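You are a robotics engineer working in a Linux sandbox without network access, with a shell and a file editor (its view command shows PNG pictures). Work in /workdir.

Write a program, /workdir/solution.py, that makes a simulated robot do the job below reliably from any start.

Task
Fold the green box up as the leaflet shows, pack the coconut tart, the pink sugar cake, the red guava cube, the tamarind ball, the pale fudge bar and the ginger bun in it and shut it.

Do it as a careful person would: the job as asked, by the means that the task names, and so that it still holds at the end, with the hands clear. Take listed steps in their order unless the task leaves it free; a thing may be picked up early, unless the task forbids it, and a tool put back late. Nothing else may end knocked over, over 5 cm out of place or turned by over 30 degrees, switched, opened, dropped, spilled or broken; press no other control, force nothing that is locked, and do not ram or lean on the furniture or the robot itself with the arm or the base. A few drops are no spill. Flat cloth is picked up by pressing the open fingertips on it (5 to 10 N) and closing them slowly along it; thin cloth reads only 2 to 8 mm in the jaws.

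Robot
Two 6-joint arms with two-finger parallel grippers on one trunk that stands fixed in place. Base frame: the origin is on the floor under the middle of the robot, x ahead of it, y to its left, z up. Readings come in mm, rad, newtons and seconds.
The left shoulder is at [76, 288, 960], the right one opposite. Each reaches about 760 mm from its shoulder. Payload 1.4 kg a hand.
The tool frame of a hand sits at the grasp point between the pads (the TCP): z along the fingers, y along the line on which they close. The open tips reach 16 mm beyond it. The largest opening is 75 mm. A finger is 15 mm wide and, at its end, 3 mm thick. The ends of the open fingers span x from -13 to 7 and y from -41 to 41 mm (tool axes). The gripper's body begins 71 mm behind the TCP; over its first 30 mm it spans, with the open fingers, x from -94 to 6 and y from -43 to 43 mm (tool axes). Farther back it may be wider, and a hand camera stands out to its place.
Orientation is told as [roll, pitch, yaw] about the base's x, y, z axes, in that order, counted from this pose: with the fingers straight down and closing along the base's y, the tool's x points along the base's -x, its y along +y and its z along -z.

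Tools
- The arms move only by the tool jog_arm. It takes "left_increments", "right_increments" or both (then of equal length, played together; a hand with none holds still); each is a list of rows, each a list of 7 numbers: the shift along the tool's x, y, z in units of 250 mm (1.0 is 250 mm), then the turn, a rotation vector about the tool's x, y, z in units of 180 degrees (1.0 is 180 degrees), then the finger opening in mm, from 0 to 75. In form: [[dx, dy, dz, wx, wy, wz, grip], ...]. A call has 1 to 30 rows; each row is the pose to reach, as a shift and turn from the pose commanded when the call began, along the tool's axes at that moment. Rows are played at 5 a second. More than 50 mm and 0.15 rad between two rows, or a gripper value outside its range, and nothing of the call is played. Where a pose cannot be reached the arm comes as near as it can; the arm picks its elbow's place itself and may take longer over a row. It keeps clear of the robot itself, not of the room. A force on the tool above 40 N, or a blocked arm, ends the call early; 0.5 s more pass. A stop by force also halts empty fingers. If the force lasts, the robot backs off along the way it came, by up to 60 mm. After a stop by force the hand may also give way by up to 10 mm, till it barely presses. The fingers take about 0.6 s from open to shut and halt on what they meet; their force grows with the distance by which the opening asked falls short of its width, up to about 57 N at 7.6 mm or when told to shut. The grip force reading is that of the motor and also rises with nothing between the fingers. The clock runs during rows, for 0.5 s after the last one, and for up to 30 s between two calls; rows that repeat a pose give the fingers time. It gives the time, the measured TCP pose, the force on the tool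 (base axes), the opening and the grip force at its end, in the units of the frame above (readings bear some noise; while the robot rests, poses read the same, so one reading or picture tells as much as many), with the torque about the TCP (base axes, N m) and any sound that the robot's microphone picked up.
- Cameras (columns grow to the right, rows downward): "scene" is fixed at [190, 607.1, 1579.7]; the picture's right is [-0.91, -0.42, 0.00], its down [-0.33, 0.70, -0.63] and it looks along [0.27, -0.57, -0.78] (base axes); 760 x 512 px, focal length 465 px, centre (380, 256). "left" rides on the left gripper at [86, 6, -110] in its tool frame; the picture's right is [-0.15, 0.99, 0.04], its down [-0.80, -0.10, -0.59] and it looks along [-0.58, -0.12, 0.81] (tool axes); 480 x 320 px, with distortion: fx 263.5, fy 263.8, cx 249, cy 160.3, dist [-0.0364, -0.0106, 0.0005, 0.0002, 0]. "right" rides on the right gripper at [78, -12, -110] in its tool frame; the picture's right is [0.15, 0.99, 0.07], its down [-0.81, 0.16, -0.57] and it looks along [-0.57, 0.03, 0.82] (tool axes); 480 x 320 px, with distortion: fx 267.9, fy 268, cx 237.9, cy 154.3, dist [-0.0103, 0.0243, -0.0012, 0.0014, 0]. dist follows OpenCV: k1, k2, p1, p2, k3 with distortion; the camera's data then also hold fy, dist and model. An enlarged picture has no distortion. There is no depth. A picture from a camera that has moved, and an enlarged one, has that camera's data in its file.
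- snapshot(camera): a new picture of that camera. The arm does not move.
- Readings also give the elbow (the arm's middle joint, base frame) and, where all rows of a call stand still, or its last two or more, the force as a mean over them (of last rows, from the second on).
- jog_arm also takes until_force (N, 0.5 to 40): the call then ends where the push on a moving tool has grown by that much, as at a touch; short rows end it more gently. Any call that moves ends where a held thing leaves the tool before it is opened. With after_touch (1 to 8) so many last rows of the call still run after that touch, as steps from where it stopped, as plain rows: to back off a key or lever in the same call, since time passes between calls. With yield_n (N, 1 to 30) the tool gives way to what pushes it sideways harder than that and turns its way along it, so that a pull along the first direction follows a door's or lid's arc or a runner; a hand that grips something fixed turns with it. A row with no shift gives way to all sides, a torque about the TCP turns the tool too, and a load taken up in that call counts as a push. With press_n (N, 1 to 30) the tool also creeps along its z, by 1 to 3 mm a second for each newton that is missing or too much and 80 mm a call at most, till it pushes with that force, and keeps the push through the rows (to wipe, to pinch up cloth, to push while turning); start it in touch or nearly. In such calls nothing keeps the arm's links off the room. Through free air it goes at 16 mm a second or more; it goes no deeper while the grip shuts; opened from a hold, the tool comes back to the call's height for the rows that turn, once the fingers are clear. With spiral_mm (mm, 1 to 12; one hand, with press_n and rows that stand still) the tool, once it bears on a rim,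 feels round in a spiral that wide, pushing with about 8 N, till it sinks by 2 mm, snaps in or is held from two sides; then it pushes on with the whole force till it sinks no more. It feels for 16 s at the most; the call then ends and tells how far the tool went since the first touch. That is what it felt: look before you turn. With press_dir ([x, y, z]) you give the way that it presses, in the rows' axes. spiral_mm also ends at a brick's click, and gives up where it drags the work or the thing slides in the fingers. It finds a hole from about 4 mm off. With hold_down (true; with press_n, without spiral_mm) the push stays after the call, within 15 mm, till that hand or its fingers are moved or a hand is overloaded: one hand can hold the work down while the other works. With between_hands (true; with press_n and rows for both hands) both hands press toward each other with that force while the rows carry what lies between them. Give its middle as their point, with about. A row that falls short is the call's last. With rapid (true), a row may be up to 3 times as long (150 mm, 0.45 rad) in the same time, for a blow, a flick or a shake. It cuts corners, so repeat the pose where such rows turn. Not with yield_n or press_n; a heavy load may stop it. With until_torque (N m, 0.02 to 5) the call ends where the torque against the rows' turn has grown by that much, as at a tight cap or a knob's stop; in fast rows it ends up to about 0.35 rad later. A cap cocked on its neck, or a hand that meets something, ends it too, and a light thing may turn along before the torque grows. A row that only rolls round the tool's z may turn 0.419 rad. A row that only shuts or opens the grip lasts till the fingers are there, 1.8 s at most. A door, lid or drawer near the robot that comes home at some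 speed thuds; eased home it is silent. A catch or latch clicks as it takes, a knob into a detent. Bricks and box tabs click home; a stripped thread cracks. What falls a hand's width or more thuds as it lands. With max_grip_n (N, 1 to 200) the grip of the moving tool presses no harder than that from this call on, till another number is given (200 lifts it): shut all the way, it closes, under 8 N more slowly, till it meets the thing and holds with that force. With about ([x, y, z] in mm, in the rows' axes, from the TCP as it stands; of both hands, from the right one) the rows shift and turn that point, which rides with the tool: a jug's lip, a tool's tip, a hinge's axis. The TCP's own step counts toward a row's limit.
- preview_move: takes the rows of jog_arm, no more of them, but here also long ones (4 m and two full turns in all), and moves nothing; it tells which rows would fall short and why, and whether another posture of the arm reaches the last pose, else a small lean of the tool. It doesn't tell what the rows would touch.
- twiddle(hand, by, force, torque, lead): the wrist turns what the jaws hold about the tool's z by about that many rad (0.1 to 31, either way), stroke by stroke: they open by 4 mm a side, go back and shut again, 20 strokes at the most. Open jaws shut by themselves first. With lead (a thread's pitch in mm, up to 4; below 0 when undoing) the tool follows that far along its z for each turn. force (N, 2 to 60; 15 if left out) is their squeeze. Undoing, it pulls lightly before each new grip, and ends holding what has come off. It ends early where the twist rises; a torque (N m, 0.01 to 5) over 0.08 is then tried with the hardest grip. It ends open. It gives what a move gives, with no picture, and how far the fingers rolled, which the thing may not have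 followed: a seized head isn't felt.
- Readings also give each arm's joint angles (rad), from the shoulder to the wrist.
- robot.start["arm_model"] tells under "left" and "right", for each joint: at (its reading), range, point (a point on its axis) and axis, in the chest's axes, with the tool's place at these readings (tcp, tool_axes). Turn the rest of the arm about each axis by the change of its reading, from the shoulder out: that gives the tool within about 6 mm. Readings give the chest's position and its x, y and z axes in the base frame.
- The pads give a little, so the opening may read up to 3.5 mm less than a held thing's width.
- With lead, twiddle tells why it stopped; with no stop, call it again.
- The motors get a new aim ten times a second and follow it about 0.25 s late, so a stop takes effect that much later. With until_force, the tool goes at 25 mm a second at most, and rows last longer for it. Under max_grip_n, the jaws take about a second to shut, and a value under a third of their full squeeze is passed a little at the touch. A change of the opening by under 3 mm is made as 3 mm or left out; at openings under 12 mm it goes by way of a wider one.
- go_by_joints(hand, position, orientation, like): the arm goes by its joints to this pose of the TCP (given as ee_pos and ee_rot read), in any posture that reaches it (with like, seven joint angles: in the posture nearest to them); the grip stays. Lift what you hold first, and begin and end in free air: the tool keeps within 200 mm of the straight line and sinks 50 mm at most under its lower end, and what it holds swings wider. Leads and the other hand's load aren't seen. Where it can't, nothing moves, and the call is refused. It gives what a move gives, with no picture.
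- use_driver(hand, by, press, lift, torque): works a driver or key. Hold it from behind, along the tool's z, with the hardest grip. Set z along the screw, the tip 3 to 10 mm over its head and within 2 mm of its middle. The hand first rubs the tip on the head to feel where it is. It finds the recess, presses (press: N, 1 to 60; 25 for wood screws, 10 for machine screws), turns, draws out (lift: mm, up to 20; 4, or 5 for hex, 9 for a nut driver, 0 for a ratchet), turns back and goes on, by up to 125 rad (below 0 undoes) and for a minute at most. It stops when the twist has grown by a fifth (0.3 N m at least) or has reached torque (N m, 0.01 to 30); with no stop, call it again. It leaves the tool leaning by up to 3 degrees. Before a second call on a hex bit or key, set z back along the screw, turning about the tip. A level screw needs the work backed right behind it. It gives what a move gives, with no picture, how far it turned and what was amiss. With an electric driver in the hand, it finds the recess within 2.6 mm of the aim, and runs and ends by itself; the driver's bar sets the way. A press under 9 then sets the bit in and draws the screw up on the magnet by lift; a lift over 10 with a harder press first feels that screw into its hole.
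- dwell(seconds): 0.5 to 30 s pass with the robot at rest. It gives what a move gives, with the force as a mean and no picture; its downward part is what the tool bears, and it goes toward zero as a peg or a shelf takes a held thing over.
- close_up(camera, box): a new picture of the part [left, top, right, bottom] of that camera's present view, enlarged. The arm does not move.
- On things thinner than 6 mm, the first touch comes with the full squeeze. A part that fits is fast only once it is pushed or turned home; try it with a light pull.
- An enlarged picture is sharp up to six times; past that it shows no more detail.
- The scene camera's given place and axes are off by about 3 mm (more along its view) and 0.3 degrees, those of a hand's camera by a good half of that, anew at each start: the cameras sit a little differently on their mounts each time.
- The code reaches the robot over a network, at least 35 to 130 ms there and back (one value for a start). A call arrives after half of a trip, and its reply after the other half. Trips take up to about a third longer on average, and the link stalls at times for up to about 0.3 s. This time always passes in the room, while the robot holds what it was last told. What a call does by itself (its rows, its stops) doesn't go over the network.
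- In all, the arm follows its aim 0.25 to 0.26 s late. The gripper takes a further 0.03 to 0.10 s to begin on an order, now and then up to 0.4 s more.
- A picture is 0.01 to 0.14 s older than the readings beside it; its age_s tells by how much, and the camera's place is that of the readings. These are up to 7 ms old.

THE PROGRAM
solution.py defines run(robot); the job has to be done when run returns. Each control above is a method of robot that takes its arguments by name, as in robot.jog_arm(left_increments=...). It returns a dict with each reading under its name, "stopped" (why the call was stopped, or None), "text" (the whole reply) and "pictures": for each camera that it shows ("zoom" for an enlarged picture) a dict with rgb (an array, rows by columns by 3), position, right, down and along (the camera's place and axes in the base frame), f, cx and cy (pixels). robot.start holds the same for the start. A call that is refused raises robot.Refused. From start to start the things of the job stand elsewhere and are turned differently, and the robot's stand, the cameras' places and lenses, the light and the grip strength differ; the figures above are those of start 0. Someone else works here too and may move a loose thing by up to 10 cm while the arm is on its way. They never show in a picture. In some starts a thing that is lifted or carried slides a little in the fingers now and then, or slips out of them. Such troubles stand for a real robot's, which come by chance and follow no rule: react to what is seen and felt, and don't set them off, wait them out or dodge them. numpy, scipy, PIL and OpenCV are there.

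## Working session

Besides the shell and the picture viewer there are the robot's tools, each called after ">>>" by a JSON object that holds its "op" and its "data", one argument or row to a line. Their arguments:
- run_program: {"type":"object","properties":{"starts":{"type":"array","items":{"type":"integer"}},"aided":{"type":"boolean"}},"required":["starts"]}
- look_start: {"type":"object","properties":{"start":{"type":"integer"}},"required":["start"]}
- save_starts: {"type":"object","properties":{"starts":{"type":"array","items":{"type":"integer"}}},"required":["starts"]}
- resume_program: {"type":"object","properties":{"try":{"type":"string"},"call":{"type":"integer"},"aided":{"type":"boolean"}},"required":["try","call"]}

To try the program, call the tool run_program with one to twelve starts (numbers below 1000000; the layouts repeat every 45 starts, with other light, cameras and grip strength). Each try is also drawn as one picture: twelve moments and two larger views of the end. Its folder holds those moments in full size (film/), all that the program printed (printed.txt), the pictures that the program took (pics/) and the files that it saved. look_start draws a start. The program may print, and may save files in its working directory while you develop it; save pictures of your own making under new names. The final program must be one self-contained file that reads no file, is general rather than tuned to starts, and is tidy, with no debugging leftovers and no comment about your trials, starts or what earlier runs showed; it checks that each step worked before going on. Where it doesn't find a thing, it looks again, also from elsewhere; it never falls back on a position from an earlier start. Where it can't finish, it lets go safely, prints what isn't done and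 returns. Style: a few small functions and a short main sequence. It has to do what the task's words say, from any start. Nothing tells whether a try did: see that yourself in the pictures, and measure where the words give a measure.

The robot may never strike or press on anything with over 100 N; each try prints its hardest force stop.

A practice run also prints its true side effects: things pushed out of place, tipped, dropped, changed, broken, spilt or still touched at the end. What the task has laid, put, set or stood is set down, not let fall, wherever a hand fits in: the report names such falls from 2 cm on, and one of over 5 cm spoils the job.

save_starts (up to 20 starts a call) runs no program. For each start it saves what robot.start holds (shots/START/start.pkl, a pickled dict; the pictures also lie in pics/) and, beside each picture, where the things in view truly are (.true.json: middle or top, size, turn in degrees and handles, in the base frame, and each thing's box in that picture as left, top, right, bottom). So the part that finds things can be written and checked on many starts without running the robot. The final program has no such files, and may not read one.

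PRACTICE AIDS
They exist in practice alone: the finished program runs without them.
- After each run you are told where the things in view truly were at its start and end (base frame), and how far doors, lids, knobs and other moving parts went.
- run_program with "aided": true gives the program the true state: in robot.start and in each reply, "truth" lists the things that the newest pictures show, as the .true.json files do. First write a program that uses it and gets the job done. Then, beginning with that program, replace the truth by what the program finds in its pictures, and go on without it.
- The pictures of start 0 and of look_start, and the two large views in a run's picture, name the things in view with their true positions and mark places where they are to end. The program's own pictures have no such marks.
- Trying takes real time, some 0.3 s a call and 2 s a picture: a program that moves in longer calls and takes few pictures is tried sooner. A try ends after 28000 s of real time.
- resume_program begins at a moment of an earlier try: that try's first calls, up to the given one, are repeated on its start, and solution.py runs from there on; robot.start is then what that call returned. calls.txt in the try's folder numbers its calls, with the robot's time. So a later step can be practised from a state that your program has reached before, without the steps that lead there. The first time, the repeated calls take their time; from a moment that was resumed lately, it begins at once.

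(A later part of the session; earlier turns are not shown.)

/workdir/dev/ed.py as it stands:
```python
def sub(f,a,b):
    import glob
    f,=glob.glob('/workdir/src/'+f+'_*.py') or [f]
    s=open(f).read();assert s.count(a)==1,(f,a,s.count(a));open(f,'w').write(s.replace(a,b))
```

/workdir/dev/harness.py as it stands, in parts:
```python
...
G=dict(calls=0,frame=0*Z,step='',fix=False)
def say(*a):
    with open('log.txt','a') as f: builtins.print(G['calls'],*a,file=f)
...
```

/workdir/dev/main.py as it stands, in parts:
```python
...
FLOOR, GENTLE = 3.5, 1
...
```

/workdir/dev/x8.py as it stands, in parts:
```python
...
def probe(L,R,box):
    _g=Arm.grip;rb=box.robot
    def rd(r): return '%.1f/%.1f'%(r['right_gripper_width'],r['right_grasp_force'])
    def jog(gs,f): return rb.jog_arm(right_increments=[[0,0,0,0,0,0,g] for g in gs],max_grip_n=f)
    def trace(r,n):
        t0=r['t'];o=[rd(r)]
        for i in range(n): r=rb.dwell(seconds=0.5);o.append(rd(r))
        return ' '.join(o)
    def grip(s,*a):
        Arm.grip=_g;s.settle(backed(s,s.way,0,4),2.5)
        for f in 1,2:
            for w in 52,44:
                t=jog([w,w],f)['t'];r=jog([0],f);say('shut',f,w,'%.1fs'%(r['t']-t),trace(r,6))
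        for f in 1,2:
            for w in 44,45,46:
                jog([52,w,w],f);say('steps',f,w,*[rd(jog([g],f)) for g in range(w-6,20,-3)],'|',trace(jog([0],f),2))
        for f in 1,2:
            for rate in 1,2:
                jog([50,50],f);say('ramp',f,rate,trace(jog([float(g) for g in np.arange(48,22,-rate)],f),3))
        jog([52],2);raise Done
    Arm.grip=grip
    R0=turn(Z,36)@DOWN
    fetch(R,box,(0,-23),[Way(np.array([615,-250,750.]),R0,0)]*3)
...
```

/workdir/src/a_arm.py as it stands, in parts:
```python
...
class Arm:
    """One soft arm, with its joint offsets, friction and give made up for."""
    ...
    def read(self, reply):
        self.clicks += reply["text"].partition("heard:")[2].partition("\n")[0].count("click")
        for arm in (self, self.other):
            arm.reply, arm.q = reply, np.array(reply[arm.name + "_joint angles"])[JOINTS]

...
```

```bash
cd /workdir; cat src/g_shut.py src/d_box.py; cat dev/full.py dev/harness.py dev/x10.py
```

```text
# ---------------------------------------------------------------- shutting

LID = "back", "lid", "near wing", "far wing"
# Standing, with the wings in, resting on the flap, and shut.
LID_POSES = (48, 28, 53, 53), (84, 60, 87, 87), (86, 80, 87, 87), (89, 93, 87, 87)


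def on_lid(place, back, lid, x, along, depth):
    """A point so far along the lid from its crease, and so deep under it."""
    crease = [81.5, CARD / 2] + 43.5 * polar(back)
    return place.at(x, *(crease + along * polar(back + lid) + depth * polar(back + lid + 90)))


def lid_over(left, right, box):
    """Push the lid over until it stands up by itself. The right hand keeps the box from sliding."""
    def way(back, lid, tilt, off=0, beyond=0, force=0):
        slope = max(0, 109 - tilt - back - lid)
        along, depth = np.array([154 + beyond, -4 - off]) - 27 * polar(slope)
        R = place.R @ turn(X, -tilt) @ turn(Y, -15 - max(0, tilt) / 3) @ DOWN
        push = place.R @ [0, *polar(back + lid + 90 + slope)]
        return Way(on_lid(place, back, lid, 0, along, depth), R, 0, force * push)

    def stop(y, z):
        return Way(place.at(0, y, z), lean(place.yaw + 80, 48), 0)

    if box["back"] + box["lid"] > 62:
        return
    bring(left, box, box.place.moved(*PACKING), tolerance=20)
    place, now = box.place, (box["back"], box["lid"], 70 - box["back"] - box["lid"])
    right.swing(stop(-130, 90))
    right.settle(stop(-95, 30), 3)
    right.go(stop(-82, 30), speed=30)
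    left.swing(way(*now, off=15, beyond=70))
    left.go(way(*now, off=15))
    keys = (60, 3, 8), (75, 5, -9), (88, 8, -22), (88, 28, -22), (88, 45, -15), (88, 54, -8)
    left.go(way(*now), *(way(*key, force=2) for key in keys), speed=80, wait=10)
    box["back"], box["lid"] = 48, 26
    left.go(way(70, 45, -15), way(52, 30, -5), way(52, 28, -5, off=25), way(52, 28, -5, off=25, beyond=60), speed=60)
    right.go(stop(-110, 40), stop(-220, 150))
    survey(left, box, (0, 20), "back", "lid", slant=10)
    if box["back"] + box["lid"] < 62:
        raise Trouble("the lid does not stand up")


def at_wing(place, side, back, lid, off, squeeze=0, down=0):
    """Shut fingers laid on the outside of a wing. They pull forward, so that the back wall comes up first."""
    keys = (66, 90, 28, 0) if side == FAR else (40, 89, 28, 0), (35, 91, 28, 5), (8, 96, 28, 22)
    tilt, along, depth, pull = (np.interp(back + lid, [74, 104, 145], values) for values in zip(*keys))
    return Way(on_lid(place, back, lid, side * (97 + off), along, depth) - pull * place.R @ Y,
               place.R @ turn(X, -tilt) @ turn(Y, 21 * side) @ upright(Y), 0, place.R @ [-side * squeeze, 0, -down])


def wings_in(left, right, box):
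    """Squeeze the wings between both hands and lower the lid until they are between the side walls."""
    bring(left, box, box.place.moved(*CLOSING), tolerance=9)
    place, now, hands = box.place, np.array([box["back"], box["lid"]]), {left: FAR, right: NEAR}
    for arm, side in hands.items():
        arm.swing(at_wing(place, side, *now, 74))
        arm.settle(at_wing(place, side, *now, 42), 3)
    keys = [(*now, 32, 0, 0), (*(now + 1), 3, 5.5, 0), (72, 40, 1, 6, 0),
            (88, 50, 0, 8, 0.5), (90, 61, 0, 8, 1), (90, 68, 0, 8, 1)]
    trims = np.zeros((2, 3))
    for key in np.vstack([np.linspace(a, b, 5)[1:] for a, b in zip(keys, keys[1:])]):
        ways = [at_wing(place, side, *key) for side in hands.values()]
        left.go_both(*([shifted(arm, way, place.R @ trim)] for arm, way, trim in zip(hands, ways, trims)), 3)
        misses = np.array([way.p - arm.pose()[0] for way, arm in zip(ways, hands)]) @ place.R
        if misses[0, 0] - misses[1, 0] > 25:
            break  # a finger has slipped off its wing
        misses[:, 2] -= misses[:, 2].mean() * (key[4] == 0)
        trims = np.clip(trims + 0.6 * misses, [-10, -25, -25], [10, 25, 25])
    back = (90, 65, 14), (90, 61, 36), (88, 45, 36), (72, 40, 36), (55, 30, 36)
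    left.go_both(*([shifted(arm, at_wing(place, side, *np.minimum(angles, key[:2]), 0), side * off * place.R @ X)
                    for *angles, off in back] for arm, side in hands.items()), 4)


def tuck_flap(left, right, box):
    """One fingertip lowers the lid while the other nudges the flap in behind the front wall."""
    def way(slope, along, tilt=3, force=1, up=0):
        R = box.place.R @ turn(X, tilt) @ upright(-X)
        return Way(on_lid(box.place, 88, slope - 88, 0, along, -2) - 35 * R[:, 1] + up * Z, R, 70, -force * Z, 35)

    now = box["back"] + box["lid"]
    low = np.clip(now, 159, 168)
    left.swing(way(now, 110, -6, 0, up=65))
    left.settle(way(now, 110, 0, 0, up=25), 4)
    left.settle(way(low, 108), 3)
    left.go(way(low, 72)._replace(force=1.5 * box.place.R @ Y - Z), speed=30)
    follow(left, way, [(low, 72, 3), (172, 60, 3), (180, 66, -4)], 7)
    left.go(way(181, 70, -4, 10), speed=10, wait=4)
    left.go(way(179, 70, -4, 0), way(179, 70, -4, 0, up=60), speed=60)


def measure_lid(left, right, box):
    """Find the box from above, and measure from the side how far its lid is down."""
    worked(box.robot, overview, left, box, *LID, choices=LID_POSES)
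    rest(left, 0.8)
    right.swing(vantage(right, box, (0, -10, 45), slant=58, distance=330))
    box.look(hand_view(right), *LID, choices=LID_POSES)
    rest(right, 0.6)


def shut(left, right, box):
    for _ in range(3):
        (wings_in if box["back"] + box["lid"] < 125 else tuck_flap)(left, right, box)
        measure_lid(left, right, box)
        if box["back"] + box["lid"] > 177:
            return
    raise Trouble("the lid is not shut")


class Box:
    """What is known of the box: its place, the angle of each crease, and how far the packing has got."""

    def __init__(self, robot):
        self.robot, self.state = robot, np.r_[0, 0, TABLE, 0, np.zeros(len(PANELS))]
        self.seen, self.sweets, self.covered, self.cleared, self.tray_drawn = self.state.copy(), 0, 0, [], 0

    def __getitem__(self, name):
        return self.state[4 + INDEX[name]]

    def __setitem__(self, name, angle):
        self.state[4 + INDEX[name]] = angle

    @property
    def place(self):
        return Place(self.state[:3].copy(), (self.state[3] + 160) % 360 - 160)

    @place.setter
    def place(self, place):
        self.state[:4] = *place.origin, place.yaw

    def touches(self, points):
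        """How many of the points come near a panel."""
        axes, origins = frames(self.state)
        local = (points - origins[:, None]) @ axes
        return np.sum((np.abs(local[..., 2]) < 12) & (panel_at(local) == np.arange(len(axes))[:, None]))

    def look(self, view, *moved, choices=()):
        """Measure the box in a view. The creases named have one of the choices of angles,
        or else lie anywhere between where they were last seen and where they were meant to go."""
        loose = [4 + INDEX[name] for name in moved]
        spread = np.r_[10, 10, 0, 4, 0.3 + 1.5 * (np.abs(self.state[4:]) > 5)]
        spread[loose] = 5 if choices else 12
        angles = choices or np.linspace(self.state[loose], self.seen[loose], 3 if moved else 1)
        guesses = np.tile(self.state, (len(angles), 1))
        guesses[:, loose] = angles

        def merit(guess):
            seen = fit(view, guess, spread)
            strayed = np.linalg.norm((seen.state - guess) / np.maximum(spread, 1))
            trust = seen.support - 0.04 * min(strayed, 5) - 0.025 * (guess != self.state).any()
            return trust - misfit(view, seen), trust, seen.state.tolist()

        best = max(map(merit, guesses))
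        if view.fixed or best[1] < 0.45:
            best = max(best, *(merit(search(view, guess, 40)) for guess in guesses))
        if view.fixed and best[1] < 0.45 and not choices:
            best = max(best, *(merit(search(view, guess, 180)) for guess in guesses))
        if best[1] < 0.35:
            raise Trouble("the box does not look as it should")
        self.state, self.seen = np.array(best[2]), np.array(best[2])


def vantage(arm, box, spot, slant=20, side=180, distance=290):
    """A hand pose that shows a spot on the box, with the camera as nearly as may be on the given side."""
    axes, origins = frames(box.state)
    target = box.place.at(*spot)
    distance = max(distance, (rotated(axes[OWNER], RIM) + origins[OWNER] - target)[:, 2].max() + 175)
    sides = box.place.yaw + side + np.array([0, -30, 30, -60, 60, -90, 90])
    ways = (gaze(arm, target + 25 * heading(side), target + distance * turn(heading(side + 90), slant + more) @ Z,
                 heading(side)) for side in sides for more in (0, -10, 10, -20, 20))
    return first(arm, filter(roomy, ways))


def measure(left, box, way, *moved):
    """Measure the box with the hand's camera from this pose, or else with the fixed one."""
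    left.swing(way)
    view = hand_view(left)
    if not worked(box.robot, box.look, view, *moved):
        overview(left, box, *moved)
        left.swing(way)
    return view


def survey(left, box, spot, *moved, **angles):
    return measure(left, box, vantage(left, box, spot, **angles), *moved)


def overview(left, box, *moved, choices=()):
    """Measure the box with the fixed camera, which sees all of it once the arms are out of the way."""
    if box["base"] > 15:
        rest(left, 2.0)  # the right hand props the tipped tray
    else:
        make_way(left, left.other)
    corners = box.place.origin * Z + list(itertools.product((200, 680), (-120, 600), [0]))
    box.look(scene_view(box.robot, corners), *moved, choices=choices)


def first(arm, ways):
    """The first of the way points that is well within reach."""
    for way in ways:
        if arm.solve(way, margin=0.08) is not None:
            return way
    raise Trouble(f"the {arm.name} hand cannot reach its work")


def shifted(arm, way, step):
    """The way point, moved by as much of the step as the arm can reach."""
    ways = (way._replace(p=way.p + share * step) for share in (1, 0.8, 0.6, 0.3))
    return next((moved for moved in ways if arm.solve(moved, margin=0.04) is not None), way)


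def get_bearings(left, right, box):
    """Find the flat box and calibrate both arms on it."""
    box.state = find_flat(left, right)
    for arm, low, high in (right, -300, 220), (left, 0, 480):
        rest(arm.other, 1.0)
        calibrate(arm, box.state, viewpoints(arm, box.place, [220, low, 170], [520, high, 330]))
    again = find_flat(left, right)
    if np.linalg.norm(Place(again[:3], again[3]).at(*MIDDLE) - box.place.at(*MIDDLE)) > 6:
        raise Trouble("the box was moved meanwhile")
import sys
sys.path.insert(0,'/workdir/dev')
import harness,main
harness.spy_shut();harness.mark('clasp','lock_tabs')
def run(robot): harness.go(robot,fix=False,tries=6)
import main,pickle,os,time,traceback,builtins
from main import *
cv2.setNumThreads(1)
np.set_printoptions(linewidth=200,suppress=True,precision=1)
TRUE={'front':'front wall','top':'wall top','inner':'inner wall','back':'back wall','lid':'lid','flap':'lid flap'}
for a,b in(('near ','left '),('far ','right ')):
    for n in('side','front ear','back ear','wing'): TRUE[a+n]=b+n.replace('wing','lid wing')
G=dict(calls=0,frame=0*Z,step='',fix=False)
def say(*a):
    with open('log.txt','a') as f: builtins.print(G['calls'],*a,file=f)
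main.print=lambda *a,**k:say('!!',*a)
class Proxy:
    def __init__(s,r): s.r,s.start,s.Refused=r,r.start,r.Refused
    def __getattr__(s,n):
        f=getattr(s.r,n)
        def call(**k):
            G['calls']+=1;r=f(**k);s.last=r
            if r.get('stopped'): say('stop',[f'{f.name}:{f.lineno}' for f in traceback.extract_stack() if 'main' in f.filename and f.lineno>290][-1:],r['stopped'][11:85],r['left_force'],r['right_force'],r['left_gripper_width'],r['right_gripper_width'])
            if 'heard:' in r['text']: say('heard',r['text'].partition('heard:')[2].partition('\n')[0])
            return r
        return call
def truth(r):
    s=np.full(19,np.nan);T={t['name']:t for t in r.get('truth',[])}
    for n,t in TRUE.items():
        for k,v in T.items():
            if 'now' in v and k[10:]==t: s[4+INDEX[n]]=v['now']
    b=T.get('green box')
    if b:
        s[:2]=b['centre'][:2]-turn(Z,b['yaw'])[:2,1]*81.5*(1-polar(b['tilt'])[0])+G['frame'][:2];s[3]=b['yaw'];s[4]=b['tilt'];s[4+INDEX['back']]-=b['tilt']
    return s
def diff(a,t):
    d=a-t;d[3]=(d[3]+90)%180-90;return d
_look=Box.look
def look(s,view,*moved,**k):
    prior=s.state.copy();err=None
    try: _look(s,view,*moved,**k)
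    except Trouble as e: err=e
    t=truth(s.robot.last);d=diff(s.state,t)
    bad={n:(round(s[n]),round(t[4+i])) for n,i in INDEX.items() if abs(d[4+i])>4 or(n in moved and t[4+i]==t[4+i])}
    say('look',s.state[[0,1,3]].round(),'err',d[[0,1,3]],'sup %.2f'%G['fit'].support,bad,err or '')
    with open('looks.pkl','ab') as f: pickle.dump((G['calls'],G['step'],moved,prior,t,[*s.robot.last['pictures'].values()][0],G['view'].p,G['view'].R,np.packbits(G['view'].clear)),f)
    if G['fix'] and(err or(np.abs(d)>[7,7,9,4]+[9]*15).any()):
        say('FIXED');s.state=s.state-np.nan_to_num(d);s.seen=s.state.copy()
    elif err: raise err
    L=G['L'];pickle.dump((L,L.other,s,G['calls'],G['frame']),open('at%d.pkl'%G['calls'],'wb'))
Box.look=look
_fit=main.fit
def fit(view,*a,**k):
    f=_fit(view,*a,**k)
    if G.get('view') is not view or f.support>G['fit'].support: G.update(view=view,fit=f)
    return f
main.fit=fit
_cal=main.calibrate
def calibrate(arm,state,ways):
    G['frame']=0*Z;t=truth(G['start']);G['frame']=np.nan_to_num(state[:3]-t[:3])
    _cal(arm,state,ways);say('cal',arm.name,(arm.offset*1000).round(),arm.shift,'frame',G['frame'])
main.calibrate=calibrate
def traced(name):
    f=getattr(main,name)
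    def g(arm,*a,**k):
        try: return f(arm,*a,**k)
        finally: say(' ',name,'w',arm.width,'e',(arm.pose()[0]-arm.way.p).round(),'f',arm.way.force.round())
    setattr(main,name,g)
for n in('catch','pinch','follow'): traced(n)
Arm.taken_at=None
Arm.__getstate__=lambda s:{**s.__dict__,'robot':None,'reply':{k:v for k,v in s.reply.items() if k not in('pictures','truth')}}
Box.__getstate__=lambda s:{**s.__dict__,'robot':None,'last':None}
def go(robot,resume=None,at=None,until=None,fix=False,steps=None,tries=3):
    r=Proxy(robot);G['fix']=fix;names=[s.__name__ for s in STEPS]
    if robot.start['t']:
        import glob
        def gap(f): a=pickle.load(open(f,'rb'))[0].reply;return abs(a['t']-robot.start['t'])+sum(np.abs(np.subtract(a[k],robot.start[k])).sum() for k in('left_ee_pos','right_ee_pos'))
        f=min(glob.glob('/workdir/runs/*/%s.pkl'%('at%d'%at if at else resume)),key=gap);say(f,gap(f))
        L,R,box,G['calls'],G['frame']=pickle.load(open(f,'rb'));i=names.index(resume) if resume in names else 0
        box.cleared=getattr(box,'cleared',[]);box.tray_drawn=getattr(box,'tray_drawn',0);box.sweets=getattr(box,'sweets',0);box.covered=getattr(box,'covered',0);L.robot=R.robot=box.robot=r;q=L.q;L.read(robot.start);say('resumed',np.abs(q-L.q).max())
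    else:
        G['start']=robot.start;box=Box(r);L,R=Arm(r,'left',box),Arm(r,'right',box);L.other,R.other=R,L;i=0
    t0=time.time();G['L']=L;L.box=R.box=box
    for step in steps or STEPS[i:]:
        G['step']=n=step.__name__;pickle.dump((L,R,box,G['calls'],G['frame']),open(n+'.pkl','wb'));say('STEP',n,'t',L.reply['t'],'real',round(time.time()-t0))
        if n==until: break
        try: ok=attempt(step,L,R,box,tries)
        except Exception: say(traceback.format_exc());ok=False
        if not ok: builtins.print('FAILED',n);break
    else: pickle.dump((L,R,box,G['calls'],G['frame']),open('end.pkl','wb'));say('END real',round(time.time()-t0))

def watch(box,names,arms=('right',),cam='right',when=lambda:True):
    _play=Arm.play
    def play(s,*a):
        _play(s,*a)
        if s.name in arms and when():
            t=truth(s.robot.snapshot(camera=cam or s.name));P=box.place;I=lambda v:' '.join('%.0f'%x for x in v)
            say('tip',I(P.R.T@(s.pose()[0]-P.origin)),'f',I(P.R.T@s.way.force),'w',s.width,'a',I(t[4+INDEX[n]] for n in names),'d',I(t[:2]-P.origin[:2]) )
    Arm.play=play
def peek(box,names,funcs,cam=None):
    """log the true angles after each go() called straight from these functions"""
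    on=[0];watch(box,names,('left','right'),cam,lambda:on[0]);_go=Arm.go
    def go(s,*a,**k):
        on[0]=sys._getframe(1).f_code.co_name in funcs
        try: _go(s,*a,**k)
        finally: on[0]=0
    Arm.go=go
import sys
def rel(box,s):
    T={t['name']:t for t in box.robot.last.get('truth',[]) if t['name'] in KINDS}
    if not T: return ''
    t=min(T.values(),key=lambda t:apart(t['centre']+G['frame'],s.p));return t['name'][:4],(s.p-t['centre']-G['frame'])[:2].round()
_sw=main.sweets_in
def sweets_in(view,table):
    r=list(_sw(view,table));G['sw']=r
    with open('sweets.pkl','ab') as f: pickle.dump((G['calls'],np.float16(view.rgb),view.K,view.p,view.R,np.packbits(view.clear),table),f)
    return r
main.sweets_in=sweets_in
_pick=main.pick
def pick(right,box,sweet,*a):
    e=rel(box,sweet);r=_pick(right,box,sweet,*a);s=min(G['sw'],key=lambda s:apart(s.p,sweet.p),default=None)
    say('pick',sweet.name[:4],int(sweet.whole),*e,s and(int(s.whole),(s.p-sweet.p)[:2].round()),'tilt',r,'w',right.width);return r
main.pick=pick
_packed=main.packed
def packed(left,box):
    r=_packed(left,box);P=box.place
    say('in',r[0],len(r[1]),*['%s %d %d t%d'%(t['name'][:2],*((t['centre']+G['frame']-P.origin)@P.R)[:2],t['tilt']) for t in box.robot.last.get('truth',[]) if t['name'] in KINDS and t['centre'][1]>60][-6 if r[0]>4 else 9:]);return r
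main.packed=packed

def spy_shut():
    I=lambda v:' '.join('%.0f'%x for x in v);_play=Arm.play;n=[0]
    def play(s,*a):
        _play(s,*a)
        f=sys._getframe(2).f_code.co_name;g=sys._getframe(3).f_code.co_name
        if G['step']=='shut' and (sys._getframe(1).f_code.co_name=='go_both' or 'tuck_flap' in (f,g,sys._getframe(4).f_code.co_name)):
            n[0]+=1
            if n[0]%2 and f!='tuck_flap': return
            t=truth(s.robot.snapshot(camera='left'));P=Place(np.r_[t[:2],s.box.state[2]],s.box.place.yaw+diff(t,s.box.state)[3])
            say('~',*[x for a in ([s,s.other] if f=='wings_in' else [s]) for x in (a.name[0],I(P.R.T@(a.pose()[0]-P.origin)))],'f',I(P.R.T@s.way.force),'a',I(t[4+INDEX[k]] for k in LID+('flap',)),'d',I(P.R.T[:2,:2]@(t[:2]-s.box.state[:2])),'%.0f'%(P.yaw-s.box.place.yaw))
    Arm.play=play

def spy_roll(rows=6,funcs=('roll_over',)):
    I=lambda v:' '.join('%.0f'%x for x in v);_play=Arm.play;n=[0]
    def play(s,path,options,others=None):
        fr=[sys._getframe(k).f_code.co_name for k in (2,3)]
        if s.name!='right' or not set(fr)&set(funcs): return _play(s,path,options,others)
        for i in range(0,len(path),rows):
            _play(s,path[i:i+rows],options);n[0]+=1
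            if fr[0]=='follow' and n[0]%3: continue
            t=truth(s.robot.snapshot(camera='right'));P=s.box.place
            say('~',I(P.R.T@(s.pose()[0]+s.width/2*s.pose()[1][:,1]-P.origin)+[0,81.5,0]),'w%.0f'%s.width,'f',I((P.R.T@s.way.force)[1:]),'a',I(t[4+INDEX[k]] for k in FRONT+('near front ear','near side','base')),'d',I(t[:2]-P.origin[:2]),'L',I(np.degrees(log(s.other.pose()[1]@s.other.way.R.T))))
    Arm.play=play

def mark(*names):
    for name in names:
        def g(*a,f=getattr(main,name),name=name,**k):
            L=G['L'];pickle.dump((L,L.other,L.box,G['calls'],G['frame']),open('at%d.pkl'%G['calls'],'wb'));say('mark',name);return f(*a,**k)
        g.__name__=name;setattr(main,name,g)
import sys
sys.path.insert(0,'/workdir/dev')
import harness,main
from harness import *
def near(L,R,box):
    survey(L,box,(0,20));bring(L,box,box.place.moved(385,180),tolerance=20)
_d=main.draw_tray
def draw_tray(R,box,*a):
    f=lambda:say('tray',[(t['name'][:4],t['centre'],t['yaw']) for t in box.robot.snapshot(camera='right')['truth'] if 'box' not in t['name']])
    f();_d(R,box,*a);f()
main.draw_tray=draw_tray
def run(robot): harness.go(robot,steps=[get_bearings,near,main.pack],tries=2)
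```

```bash
cd /workdir; for r in 161_start25 161_start70 161_start65; do echo == $r; grep -E '!!|limit|END|pick| in |stop|heard' runs/$r/log.txt | cut -c1-200; done; ls runs | tail -30 | tr '\n' ' '
```

```text
== 161_start25
103 in 0 0
119 pick coco 1 coco [1. 1.] (1, array([ 0., -1.])) tilt 21 w 43.2
121 stop ['put:1390'] row 7 (right hand): the held thing left the tool; the commanded pose is no [0.1, 0.5, -0.6] [4.1, 1.8, 0.4] 75.0 21.1
130 in 0 0
145 pick coco 1 coco [-3. -3.] (1, array([3., 1.])) tilt 21 w 40.1
160 in 1 773
176 pick red  1 red  [0. 1.] (1, array([ 7., -6.])) tilt 30 w 33.2
192 in 2 1438
218 pick tama 1 tama [ 2. -0.] (0, array([ 6., -4.])) tilt 42 w 33.3
234 in 3 1876
263 pick pink 0 pink [-5. -4.] (0, array([7., 5.])) tilt 33 w 29.4
279 in 4 2529
334 in 4 2506
352 pick pale 1 pale [-5. -4.] (0, array([22., 11.])) tilt None w 75.0
356 in 4 2519
377 pick pale 1 pale [-6. -5.] (1, array([18., 10.])) tilt 48 w 24.9
395 in 5 3111 co 57 31 t0 pi 56 -35 t0 re 6 41 t0 ta -55 31 t0 pa -4 -38 t0
438 in 5 3186 co 57 31 t0 pi 56 -34 t0 re 6 41 t0 ta -54 31 t0 pa -4 -38 t0
458 pick ging 1 ging [-4. -2.] (1, array([-3., -2.])) tilt 48 w 38.5
476 in 6 3862 co 58 30 t0 pi 57 -34 t0 re 6 40 t0 ta -54 31 t0 pa -3 -39 t0 gi -60 -36 t0
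476 END real 688
== 161_start70
103 in 0 0
124 pick coco 0 coco [2. 1.] (0, array([-1., -1.])) tilt 21 w 43.5
139 in 1 797
150 pick red  1 red  [ 6. -1.] (1, array([-11.,  21.])) tilt None w 74.9
154 in 1 803
172 pick red  1 red  [ 6. -1.] (0, array([ 2., -7.])) tilt 30 w 32.3
188 in 2 1437
203 pick tama 1 tama [ 1. -2.] (1, array([21., -3.])) tilt None w 74.9
207 in 2 1435
229 pick tama 1 tama [ 3. -2.] (1, array([ 25., -21.])) tilt 48 w 33.0
244 in 3 1860
266 pick pink 0 pink [-2. -1.] (0, array([5., 4.])) tilt 39 w 29.4
284 in 4 2474
328 pick tama 0 ging [-114. -258.] (0, array([ 149., -122.])) tilt None w 74.9
332 in 4 2537
397 in 4 2503
412 pick pale 0 pale [-6. -2.] (0, array([30., 11.])) tilt None w 74.2
416 in 4 2509
482 in 4 2504
508 pick pale 0 pale [-6. -1.] (0, array([40., 19.])) tilt 48 w 24.3
523 in 5 3120 co 62 37 t0 pi 54 -29 t0 re 1 38 t0 ta -56 39 t0 pa -2 -33 t0
578 in 5 3111 co 61 37 t0 pi 54 -29 t0 re 1 38 t0 ta -56 39 t0 pa -2 -33 t0
591 pick ging 1 ging [-2. -2.] (0, array([17.,  2.])) tilt None w 74.9
595 in 5 3133 co 61 37 t0 pi 54 -29 t0 re 1 38 t0 ta -56 39 t0 pa -2 -33 t0
612 pick ging 1 ging [-3. -2.] (0, array([18.,  2.])) tilt 48 w 38.4
630 in 6 3840 co 61 37 t0 pi 54 -29 t0 re 1 38 t0 ta -56 39 t0 pa -2 -33 t0 gi -58 -31 t0
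630 END real 985
== 161_start65
106 in 0 0
121 pick ging 1 ging [-6. -4.] (0, array([ 0., -2.])) tilt 36 w 43.2
134 in 1 834
150 pick tama 0 tama [-8. -5.] (0, array([ 2., -1.])) tilt 27 w 33.6
164 in 2 1308
178 pick pale 1 pale [-6. -4.] (1, array([0., 1.])) tilt 15 w 25.5
196 in 3 2009
213 pick red  0 red  [-8. -7.] (0, array([2., 5.])) tilt 27 w 28.7
229 in 4 2604
238 pick pink 1 pink [-14.  -5.] (0, array([-14., -52.])) tilt None w 75.1
242 in 4 2576
263 pick pink 1 pink [-11.  -5.] (0, array([-18., -53.])) tilt 48 w 39.4
275 in 5 3401 pi 6 -16 t0 re 63 -19 t0 ta 5 39 t0 pa -57 38 t0 gi 60 39 t0
295 pick coco 0 coco [-6. -8.] (0, array([-2.,  1.])) tilt 36 w 43.8
312 in 6 4351 co -52 -18 t0 pi 6 -16 t0 re 62 -19 t0 ta 4 40 t0 pa -57 37 t0 gi 60 39 t0
312 END real 468
153_start90 154_start90 155_start93 156_start20 156_start21 156_start22 156_start23 156_start24 156_start25 156_start26 156_start27 159_start20 159_start21 159_start22 159_start23 159_start24 159_start26 159_start27 160_start20 160_start22 160_start25 160_start70 161_start25 161_start65 161_start70 162_start25 163_start25 164_start25 165_start25 166_start25 
```

```bash
cd /workdir; grep -n "GENTLE" /tmp/src_149/f_pack.py; sed -n '/^def pick/,/^def berth/p' /tmp/src_149/f_pack.py | tail -22; cat dev/x9.py; sed -n '138,160p' runs/161_start25/calls.txt | cut -c1-160
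```

```text
14:FLOOR, GENTLE = 3.5, 2
131:    right.grip(0, GENTLE, 1.4)
135:        right.grip(0, GENTLE, 0.2)
156:    right.grip(right.width + 9, GENTLE)
173:    right.grip(75, GENTLE, 0)
    right.settle(backed(right, way._replace(grip=75), 32, 14), 4)
    seen = min(sweets_in(hand_view(right), table), key=lambda other: apart(other.p, sweet.p), default=None)
    familiar = any(apart(way.p, old.p) < 15 for old in tried)
    tried.append(way)
    if seen and seen.whole and apart(seen.p, sweet.p) < 16:
        way = shifted(right, way, (seen.p - sweet.p) * [1, 1, 0])
    elif not familiar and not (seen and apart(seen.p, sweet.p) < 16):
        return None
    way = way._replace(grip=span(yaw))
    right.settle(backed(right, way, 30, 3), 3)
    right.settle(way, 3)
    right.grip(0, GENTLE, 1.4)
    right.settle(backed(right, right.way, 0, 3), 2.5)  # fingers that rub on the tray do not shut
    for _ in range(4):
        width = right.width
        right.grip(0, GENTLE, 0.2)
        if width - right.width < 0.5:
            break
    return tilt


def berth(right, box, slot, tilt=0):
import sys
sys.path.insert(0,'/workdir/dev')
import harness,main
from harness import *
class Done(BaseException): pass
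def bearings(L,R,box):
    box.state=find_flat(L,R);rest(L,1.0)
    main.calibrate(R,box.state,viewpoints(R,box.place,[220,-300,170],[520,220,330]))
def probe(L,R,box):
    rb=box.robot;T={}
    M={444:'A',424:'A',381:'B',378:'B',346:'C',361:'D',456:'E',474:'A'}
    x=truth(G['start'])[0]-G['frame'][0];M=M[min(M,key=lambda k:abs(k-x))]
    for v in itertools.islice(searching_views(R,box),4):
        T.update({t['name']:t for t in rb.last['truth'] if t['name'] in KINDS})
    def rd(r): return '%.1f/%.1f'%(r['right_gripper_width'],r['right_grasp_force'])+'!'*bool(r['stopped'])
    def jog(gs,f): return rb.r.jog_arm(right_increments=[[0,0,0,0,0,0,float(g)] for g in gs],max_grip_n=f)
    def close(s):
        s.settle(backed(s,s.way,0,5.5),2.5);o=[];w0=s.way.grip
        for i in range(7):
            w=w0-0.45*i-3;r=jog([w0+2,w0+2,w,w],1)
            if M=='A': o.append(rd(jog([0],1))+'>'+rd(jog([0],1)))
            if M=='C': o.append(rd(jog([0],2))+'>'+rd(jog([0],2)))
            if M=='B':
                for k in range(14):
                    g=r['right_gripper_width']-3.1;r=jog([g],1)
                    if r['right_grasp_force']>0.45 or r['stopped']: break
                o.append(rd(r)+'(%.1f)>'%g+rd(jog([g],1)))
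            if M=='D': o.append(rd(jog(np.linspace(w,w-28,30),1))+'>'+rd(jog([0],1)))
            if M=='E': o.append(rd(jog([w-24],1))+'>'+rd(jog([w-24],1)))
        say(M,name[:4],*o);jog([w0,w0],1);s.go(backed(s,s.way,40,35));raise Done
    main.close_lightly=close
    S=[Sweet(n,t['centre']+G['frame'],t['yaw'],True) for n,t in T.items()]
    for s in S:
        name=s.name
        try: main.pick(R,box,s,[o for o in S if o is not s],0,[Way(s.p,np.zeros((3,3)),0),Way(s.p+8*X,np.zeros((3,3)),0)])
        except Done: pass
        v=hand_view(R);say([{k:v for k,v in t.items() if k not in('box','centre','foot_top_z','yaw')} for t in rb.last['truth'] if t['name']==name])
def run(robot): harness.go(robot,steps=[bearings,probe],tries=1)
138 294.6 s jog_arm
139 294.8 s snapshot
140 296.2 s jog_arm
141 297.2 s jog_arm
142 298.9 s jog_arm
143 300.7 s jog_arm
144 302.4 s jog_arm
145 303.5 s jog_arm
146 305.7 s jog_arm
147 309.2 s jog_arm
148 311.0 s jog_arm
149 312.6 s jog_arm
150 314.1 s jog_arm
151 315.8 s jog_arm
152 317.5 s jog_arm
153 318.5 s jog_arm
154 319.9 s jog_arm
155 321.6 s jog_arm
156 322.4 s jog_arm
157 326.0 s jog_arm
158 329.7 s jog_arm
159 329.8 s snapshot
160 333.5 s jog_arm
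```

```bash
cd /workdir; grep -H -E 'pick [a-z]{3,4} +[01] coco' runs/*/log.txt | grep -v None | sed -E 's/runs\///; s/\/log.txt:/ /; s/pick.*tilt/t/' | awk '{printf "%s:%s/%s  ", $1,$4,$6} END{print ""}' | fold -w 200; grep -l -i -E 'broken|dent' runs/*/*.txt | head -30; ls runs/161_start25 | grep -v '^at'
```

```text
118_start3:21/36.8  122_start8:27/35.7  123_start3:30/37.7  124_start14:12/38.9  124_start8:27/37.7  128_start14:9/38.6  128_start3:15/38.6  128_start5:18/39.3  128_start6:15/41.1  130_start0:33/43.1 
 130_start1:24/41.4  130_start10:6/41.9  130_start11:18/41.0  130_start9:15/37.7  131_start0:33/43.8  131_start0:30/43.6  131_start11:18/42.6  131_start13:18/44.2  131_start17:24/43.8  131_start18:6/3
7.4  131_start2:3/43.7  131_start4:15/41.9  131_start7:15/40.8  131_start9:9/39.4  137_start0:33/44.0  137_start11:18/39.1  137_start15:24/40.0  137_start16:6/38.9  137_start19:0/37.5  137_start46:27/
41.5  137_start48:18/39.2  137_start50:15/39.2  137_start51:15/37.0  137_start9:15/37.7  139_start0:33/44.0  139_start12:36/39.8  139_start15:24/43.5  139_start19:15/38.4  139_start51:12/37.8  145_sta
rt11:18/43.3  145_start46:27/40.9  145_start50:15/39.0  145_start53:18/38.3  145_start57:36/37.8  145_start62:24/43.6  145_start64:6/38.9  145_start64:12/38.4  145_start9:15/40.3  151_start101:21/43.2
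  151_start102:36/38.5  151_start90:30/45.0  151_start91:27/42.8  151_start93:12/37.8  151_start95:15/37.4  151_start98:18/36.8  151_start99:15/37.4  152_start90:33/45.4  156_start20:36/39.0  156_star
t21:15/46.6  156_start22:27/40.8  156_start24:18/43.9  156_start25:27/42.4  156_start26:33/40.7  156_start27:9/42.2  160_start20:36/41.4  160_start22:21/41.2  160_start25:21/42.8  160_start70:21/44.2 
 161_start25:21/43.2  161_start25:21/40.1  161_start65:36/43.8  161_start70:21/43.5  
calls.txt
end.pkl
film
film.png
get_bearings.pkl
log.txt
looks.pkl
near.pkl
pack.pkl
pics
printed.txt
solution.py
sweets.pkl
```

```bash
cd /workdir; grep -H -E "stop \['(put|transfer|pick|lift)" runs/1[2-6]*/log.txt | cut -c6-150; grep -H thud runs/1[2-6]*/log.txt | cut -c6-120 | head -20; grep -c -E 'pick .* tilt [0-9]' runs/1[3-6]*/log.txt | awk -F: '{s+=$2; n+=($2>0)} END{print s, n}'
```

```text
160_start25/log.txt:137 stop ['transfer:1406'] row 7 (right hand): the held thing left the tool; the commanded pose is no [0.3, -0.4, 0.4] [1.3, 
161_start25/log.txt:121 stop ['put:1390'] row 7 (right hand): the held thing left the tool; the commanded pose is no [0.1, 0.5, -0.6] [4.1, 1.8, 
370 62
```

```bash
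cd /workdir/dev; cat > /tmp/e.py <<'E'
from ed import sub
sub('a','''

    @property
    def squeeze(self):
        return self.reply[self.name + "_grasp_force"]
''','\n')
sub('f','FLOOR, GENTLE = 3.5, 1\n','FLOOR = 3.5  # of the baking tray\nGENTLE, HOLDING = 1, 2  # the grip that touches a sweet, and the one that carries it\n')
sub('f','right.grip(0, GENTLE, 1.0)','right.grip(0, GENTLE, 1.4)')
sub('f','''            break
    return tilt
''','''            break
    right.grip(0, HOLDING, 0.2)
    return tilt
''')
E
PYTHONPATH=. python /tmp/e.py; tail -5 ../src/a_arm.py; sh build.sh
python - <<'E'
s=open('x10.py').read()
s=s.replace("def run(robot)","""_g=Arm.grip
def grip(s,o,force=200,wait=0.6):
    _g(s,o,force,wait)
    if force<3 and o==0:
        G.setdefault('gl',[]).append('%.1f/%.1f'%(s.width,s.reply['right_grasp_force']))
        if force>1: say('grips',*G.pop('gl'))
Arm.grip=grip
def run(robot)""")
open('x10.py','w').write(s)
E
python dry3.py 3 1; cp x10.py ../solution.py
```

```text
        self.go(self.way._replace(p=self.way.p + vector, force=0 * Z), speed=speed)

    @property
    def width(self):
        return self.reply[self.name + "_gripper_width"]
```

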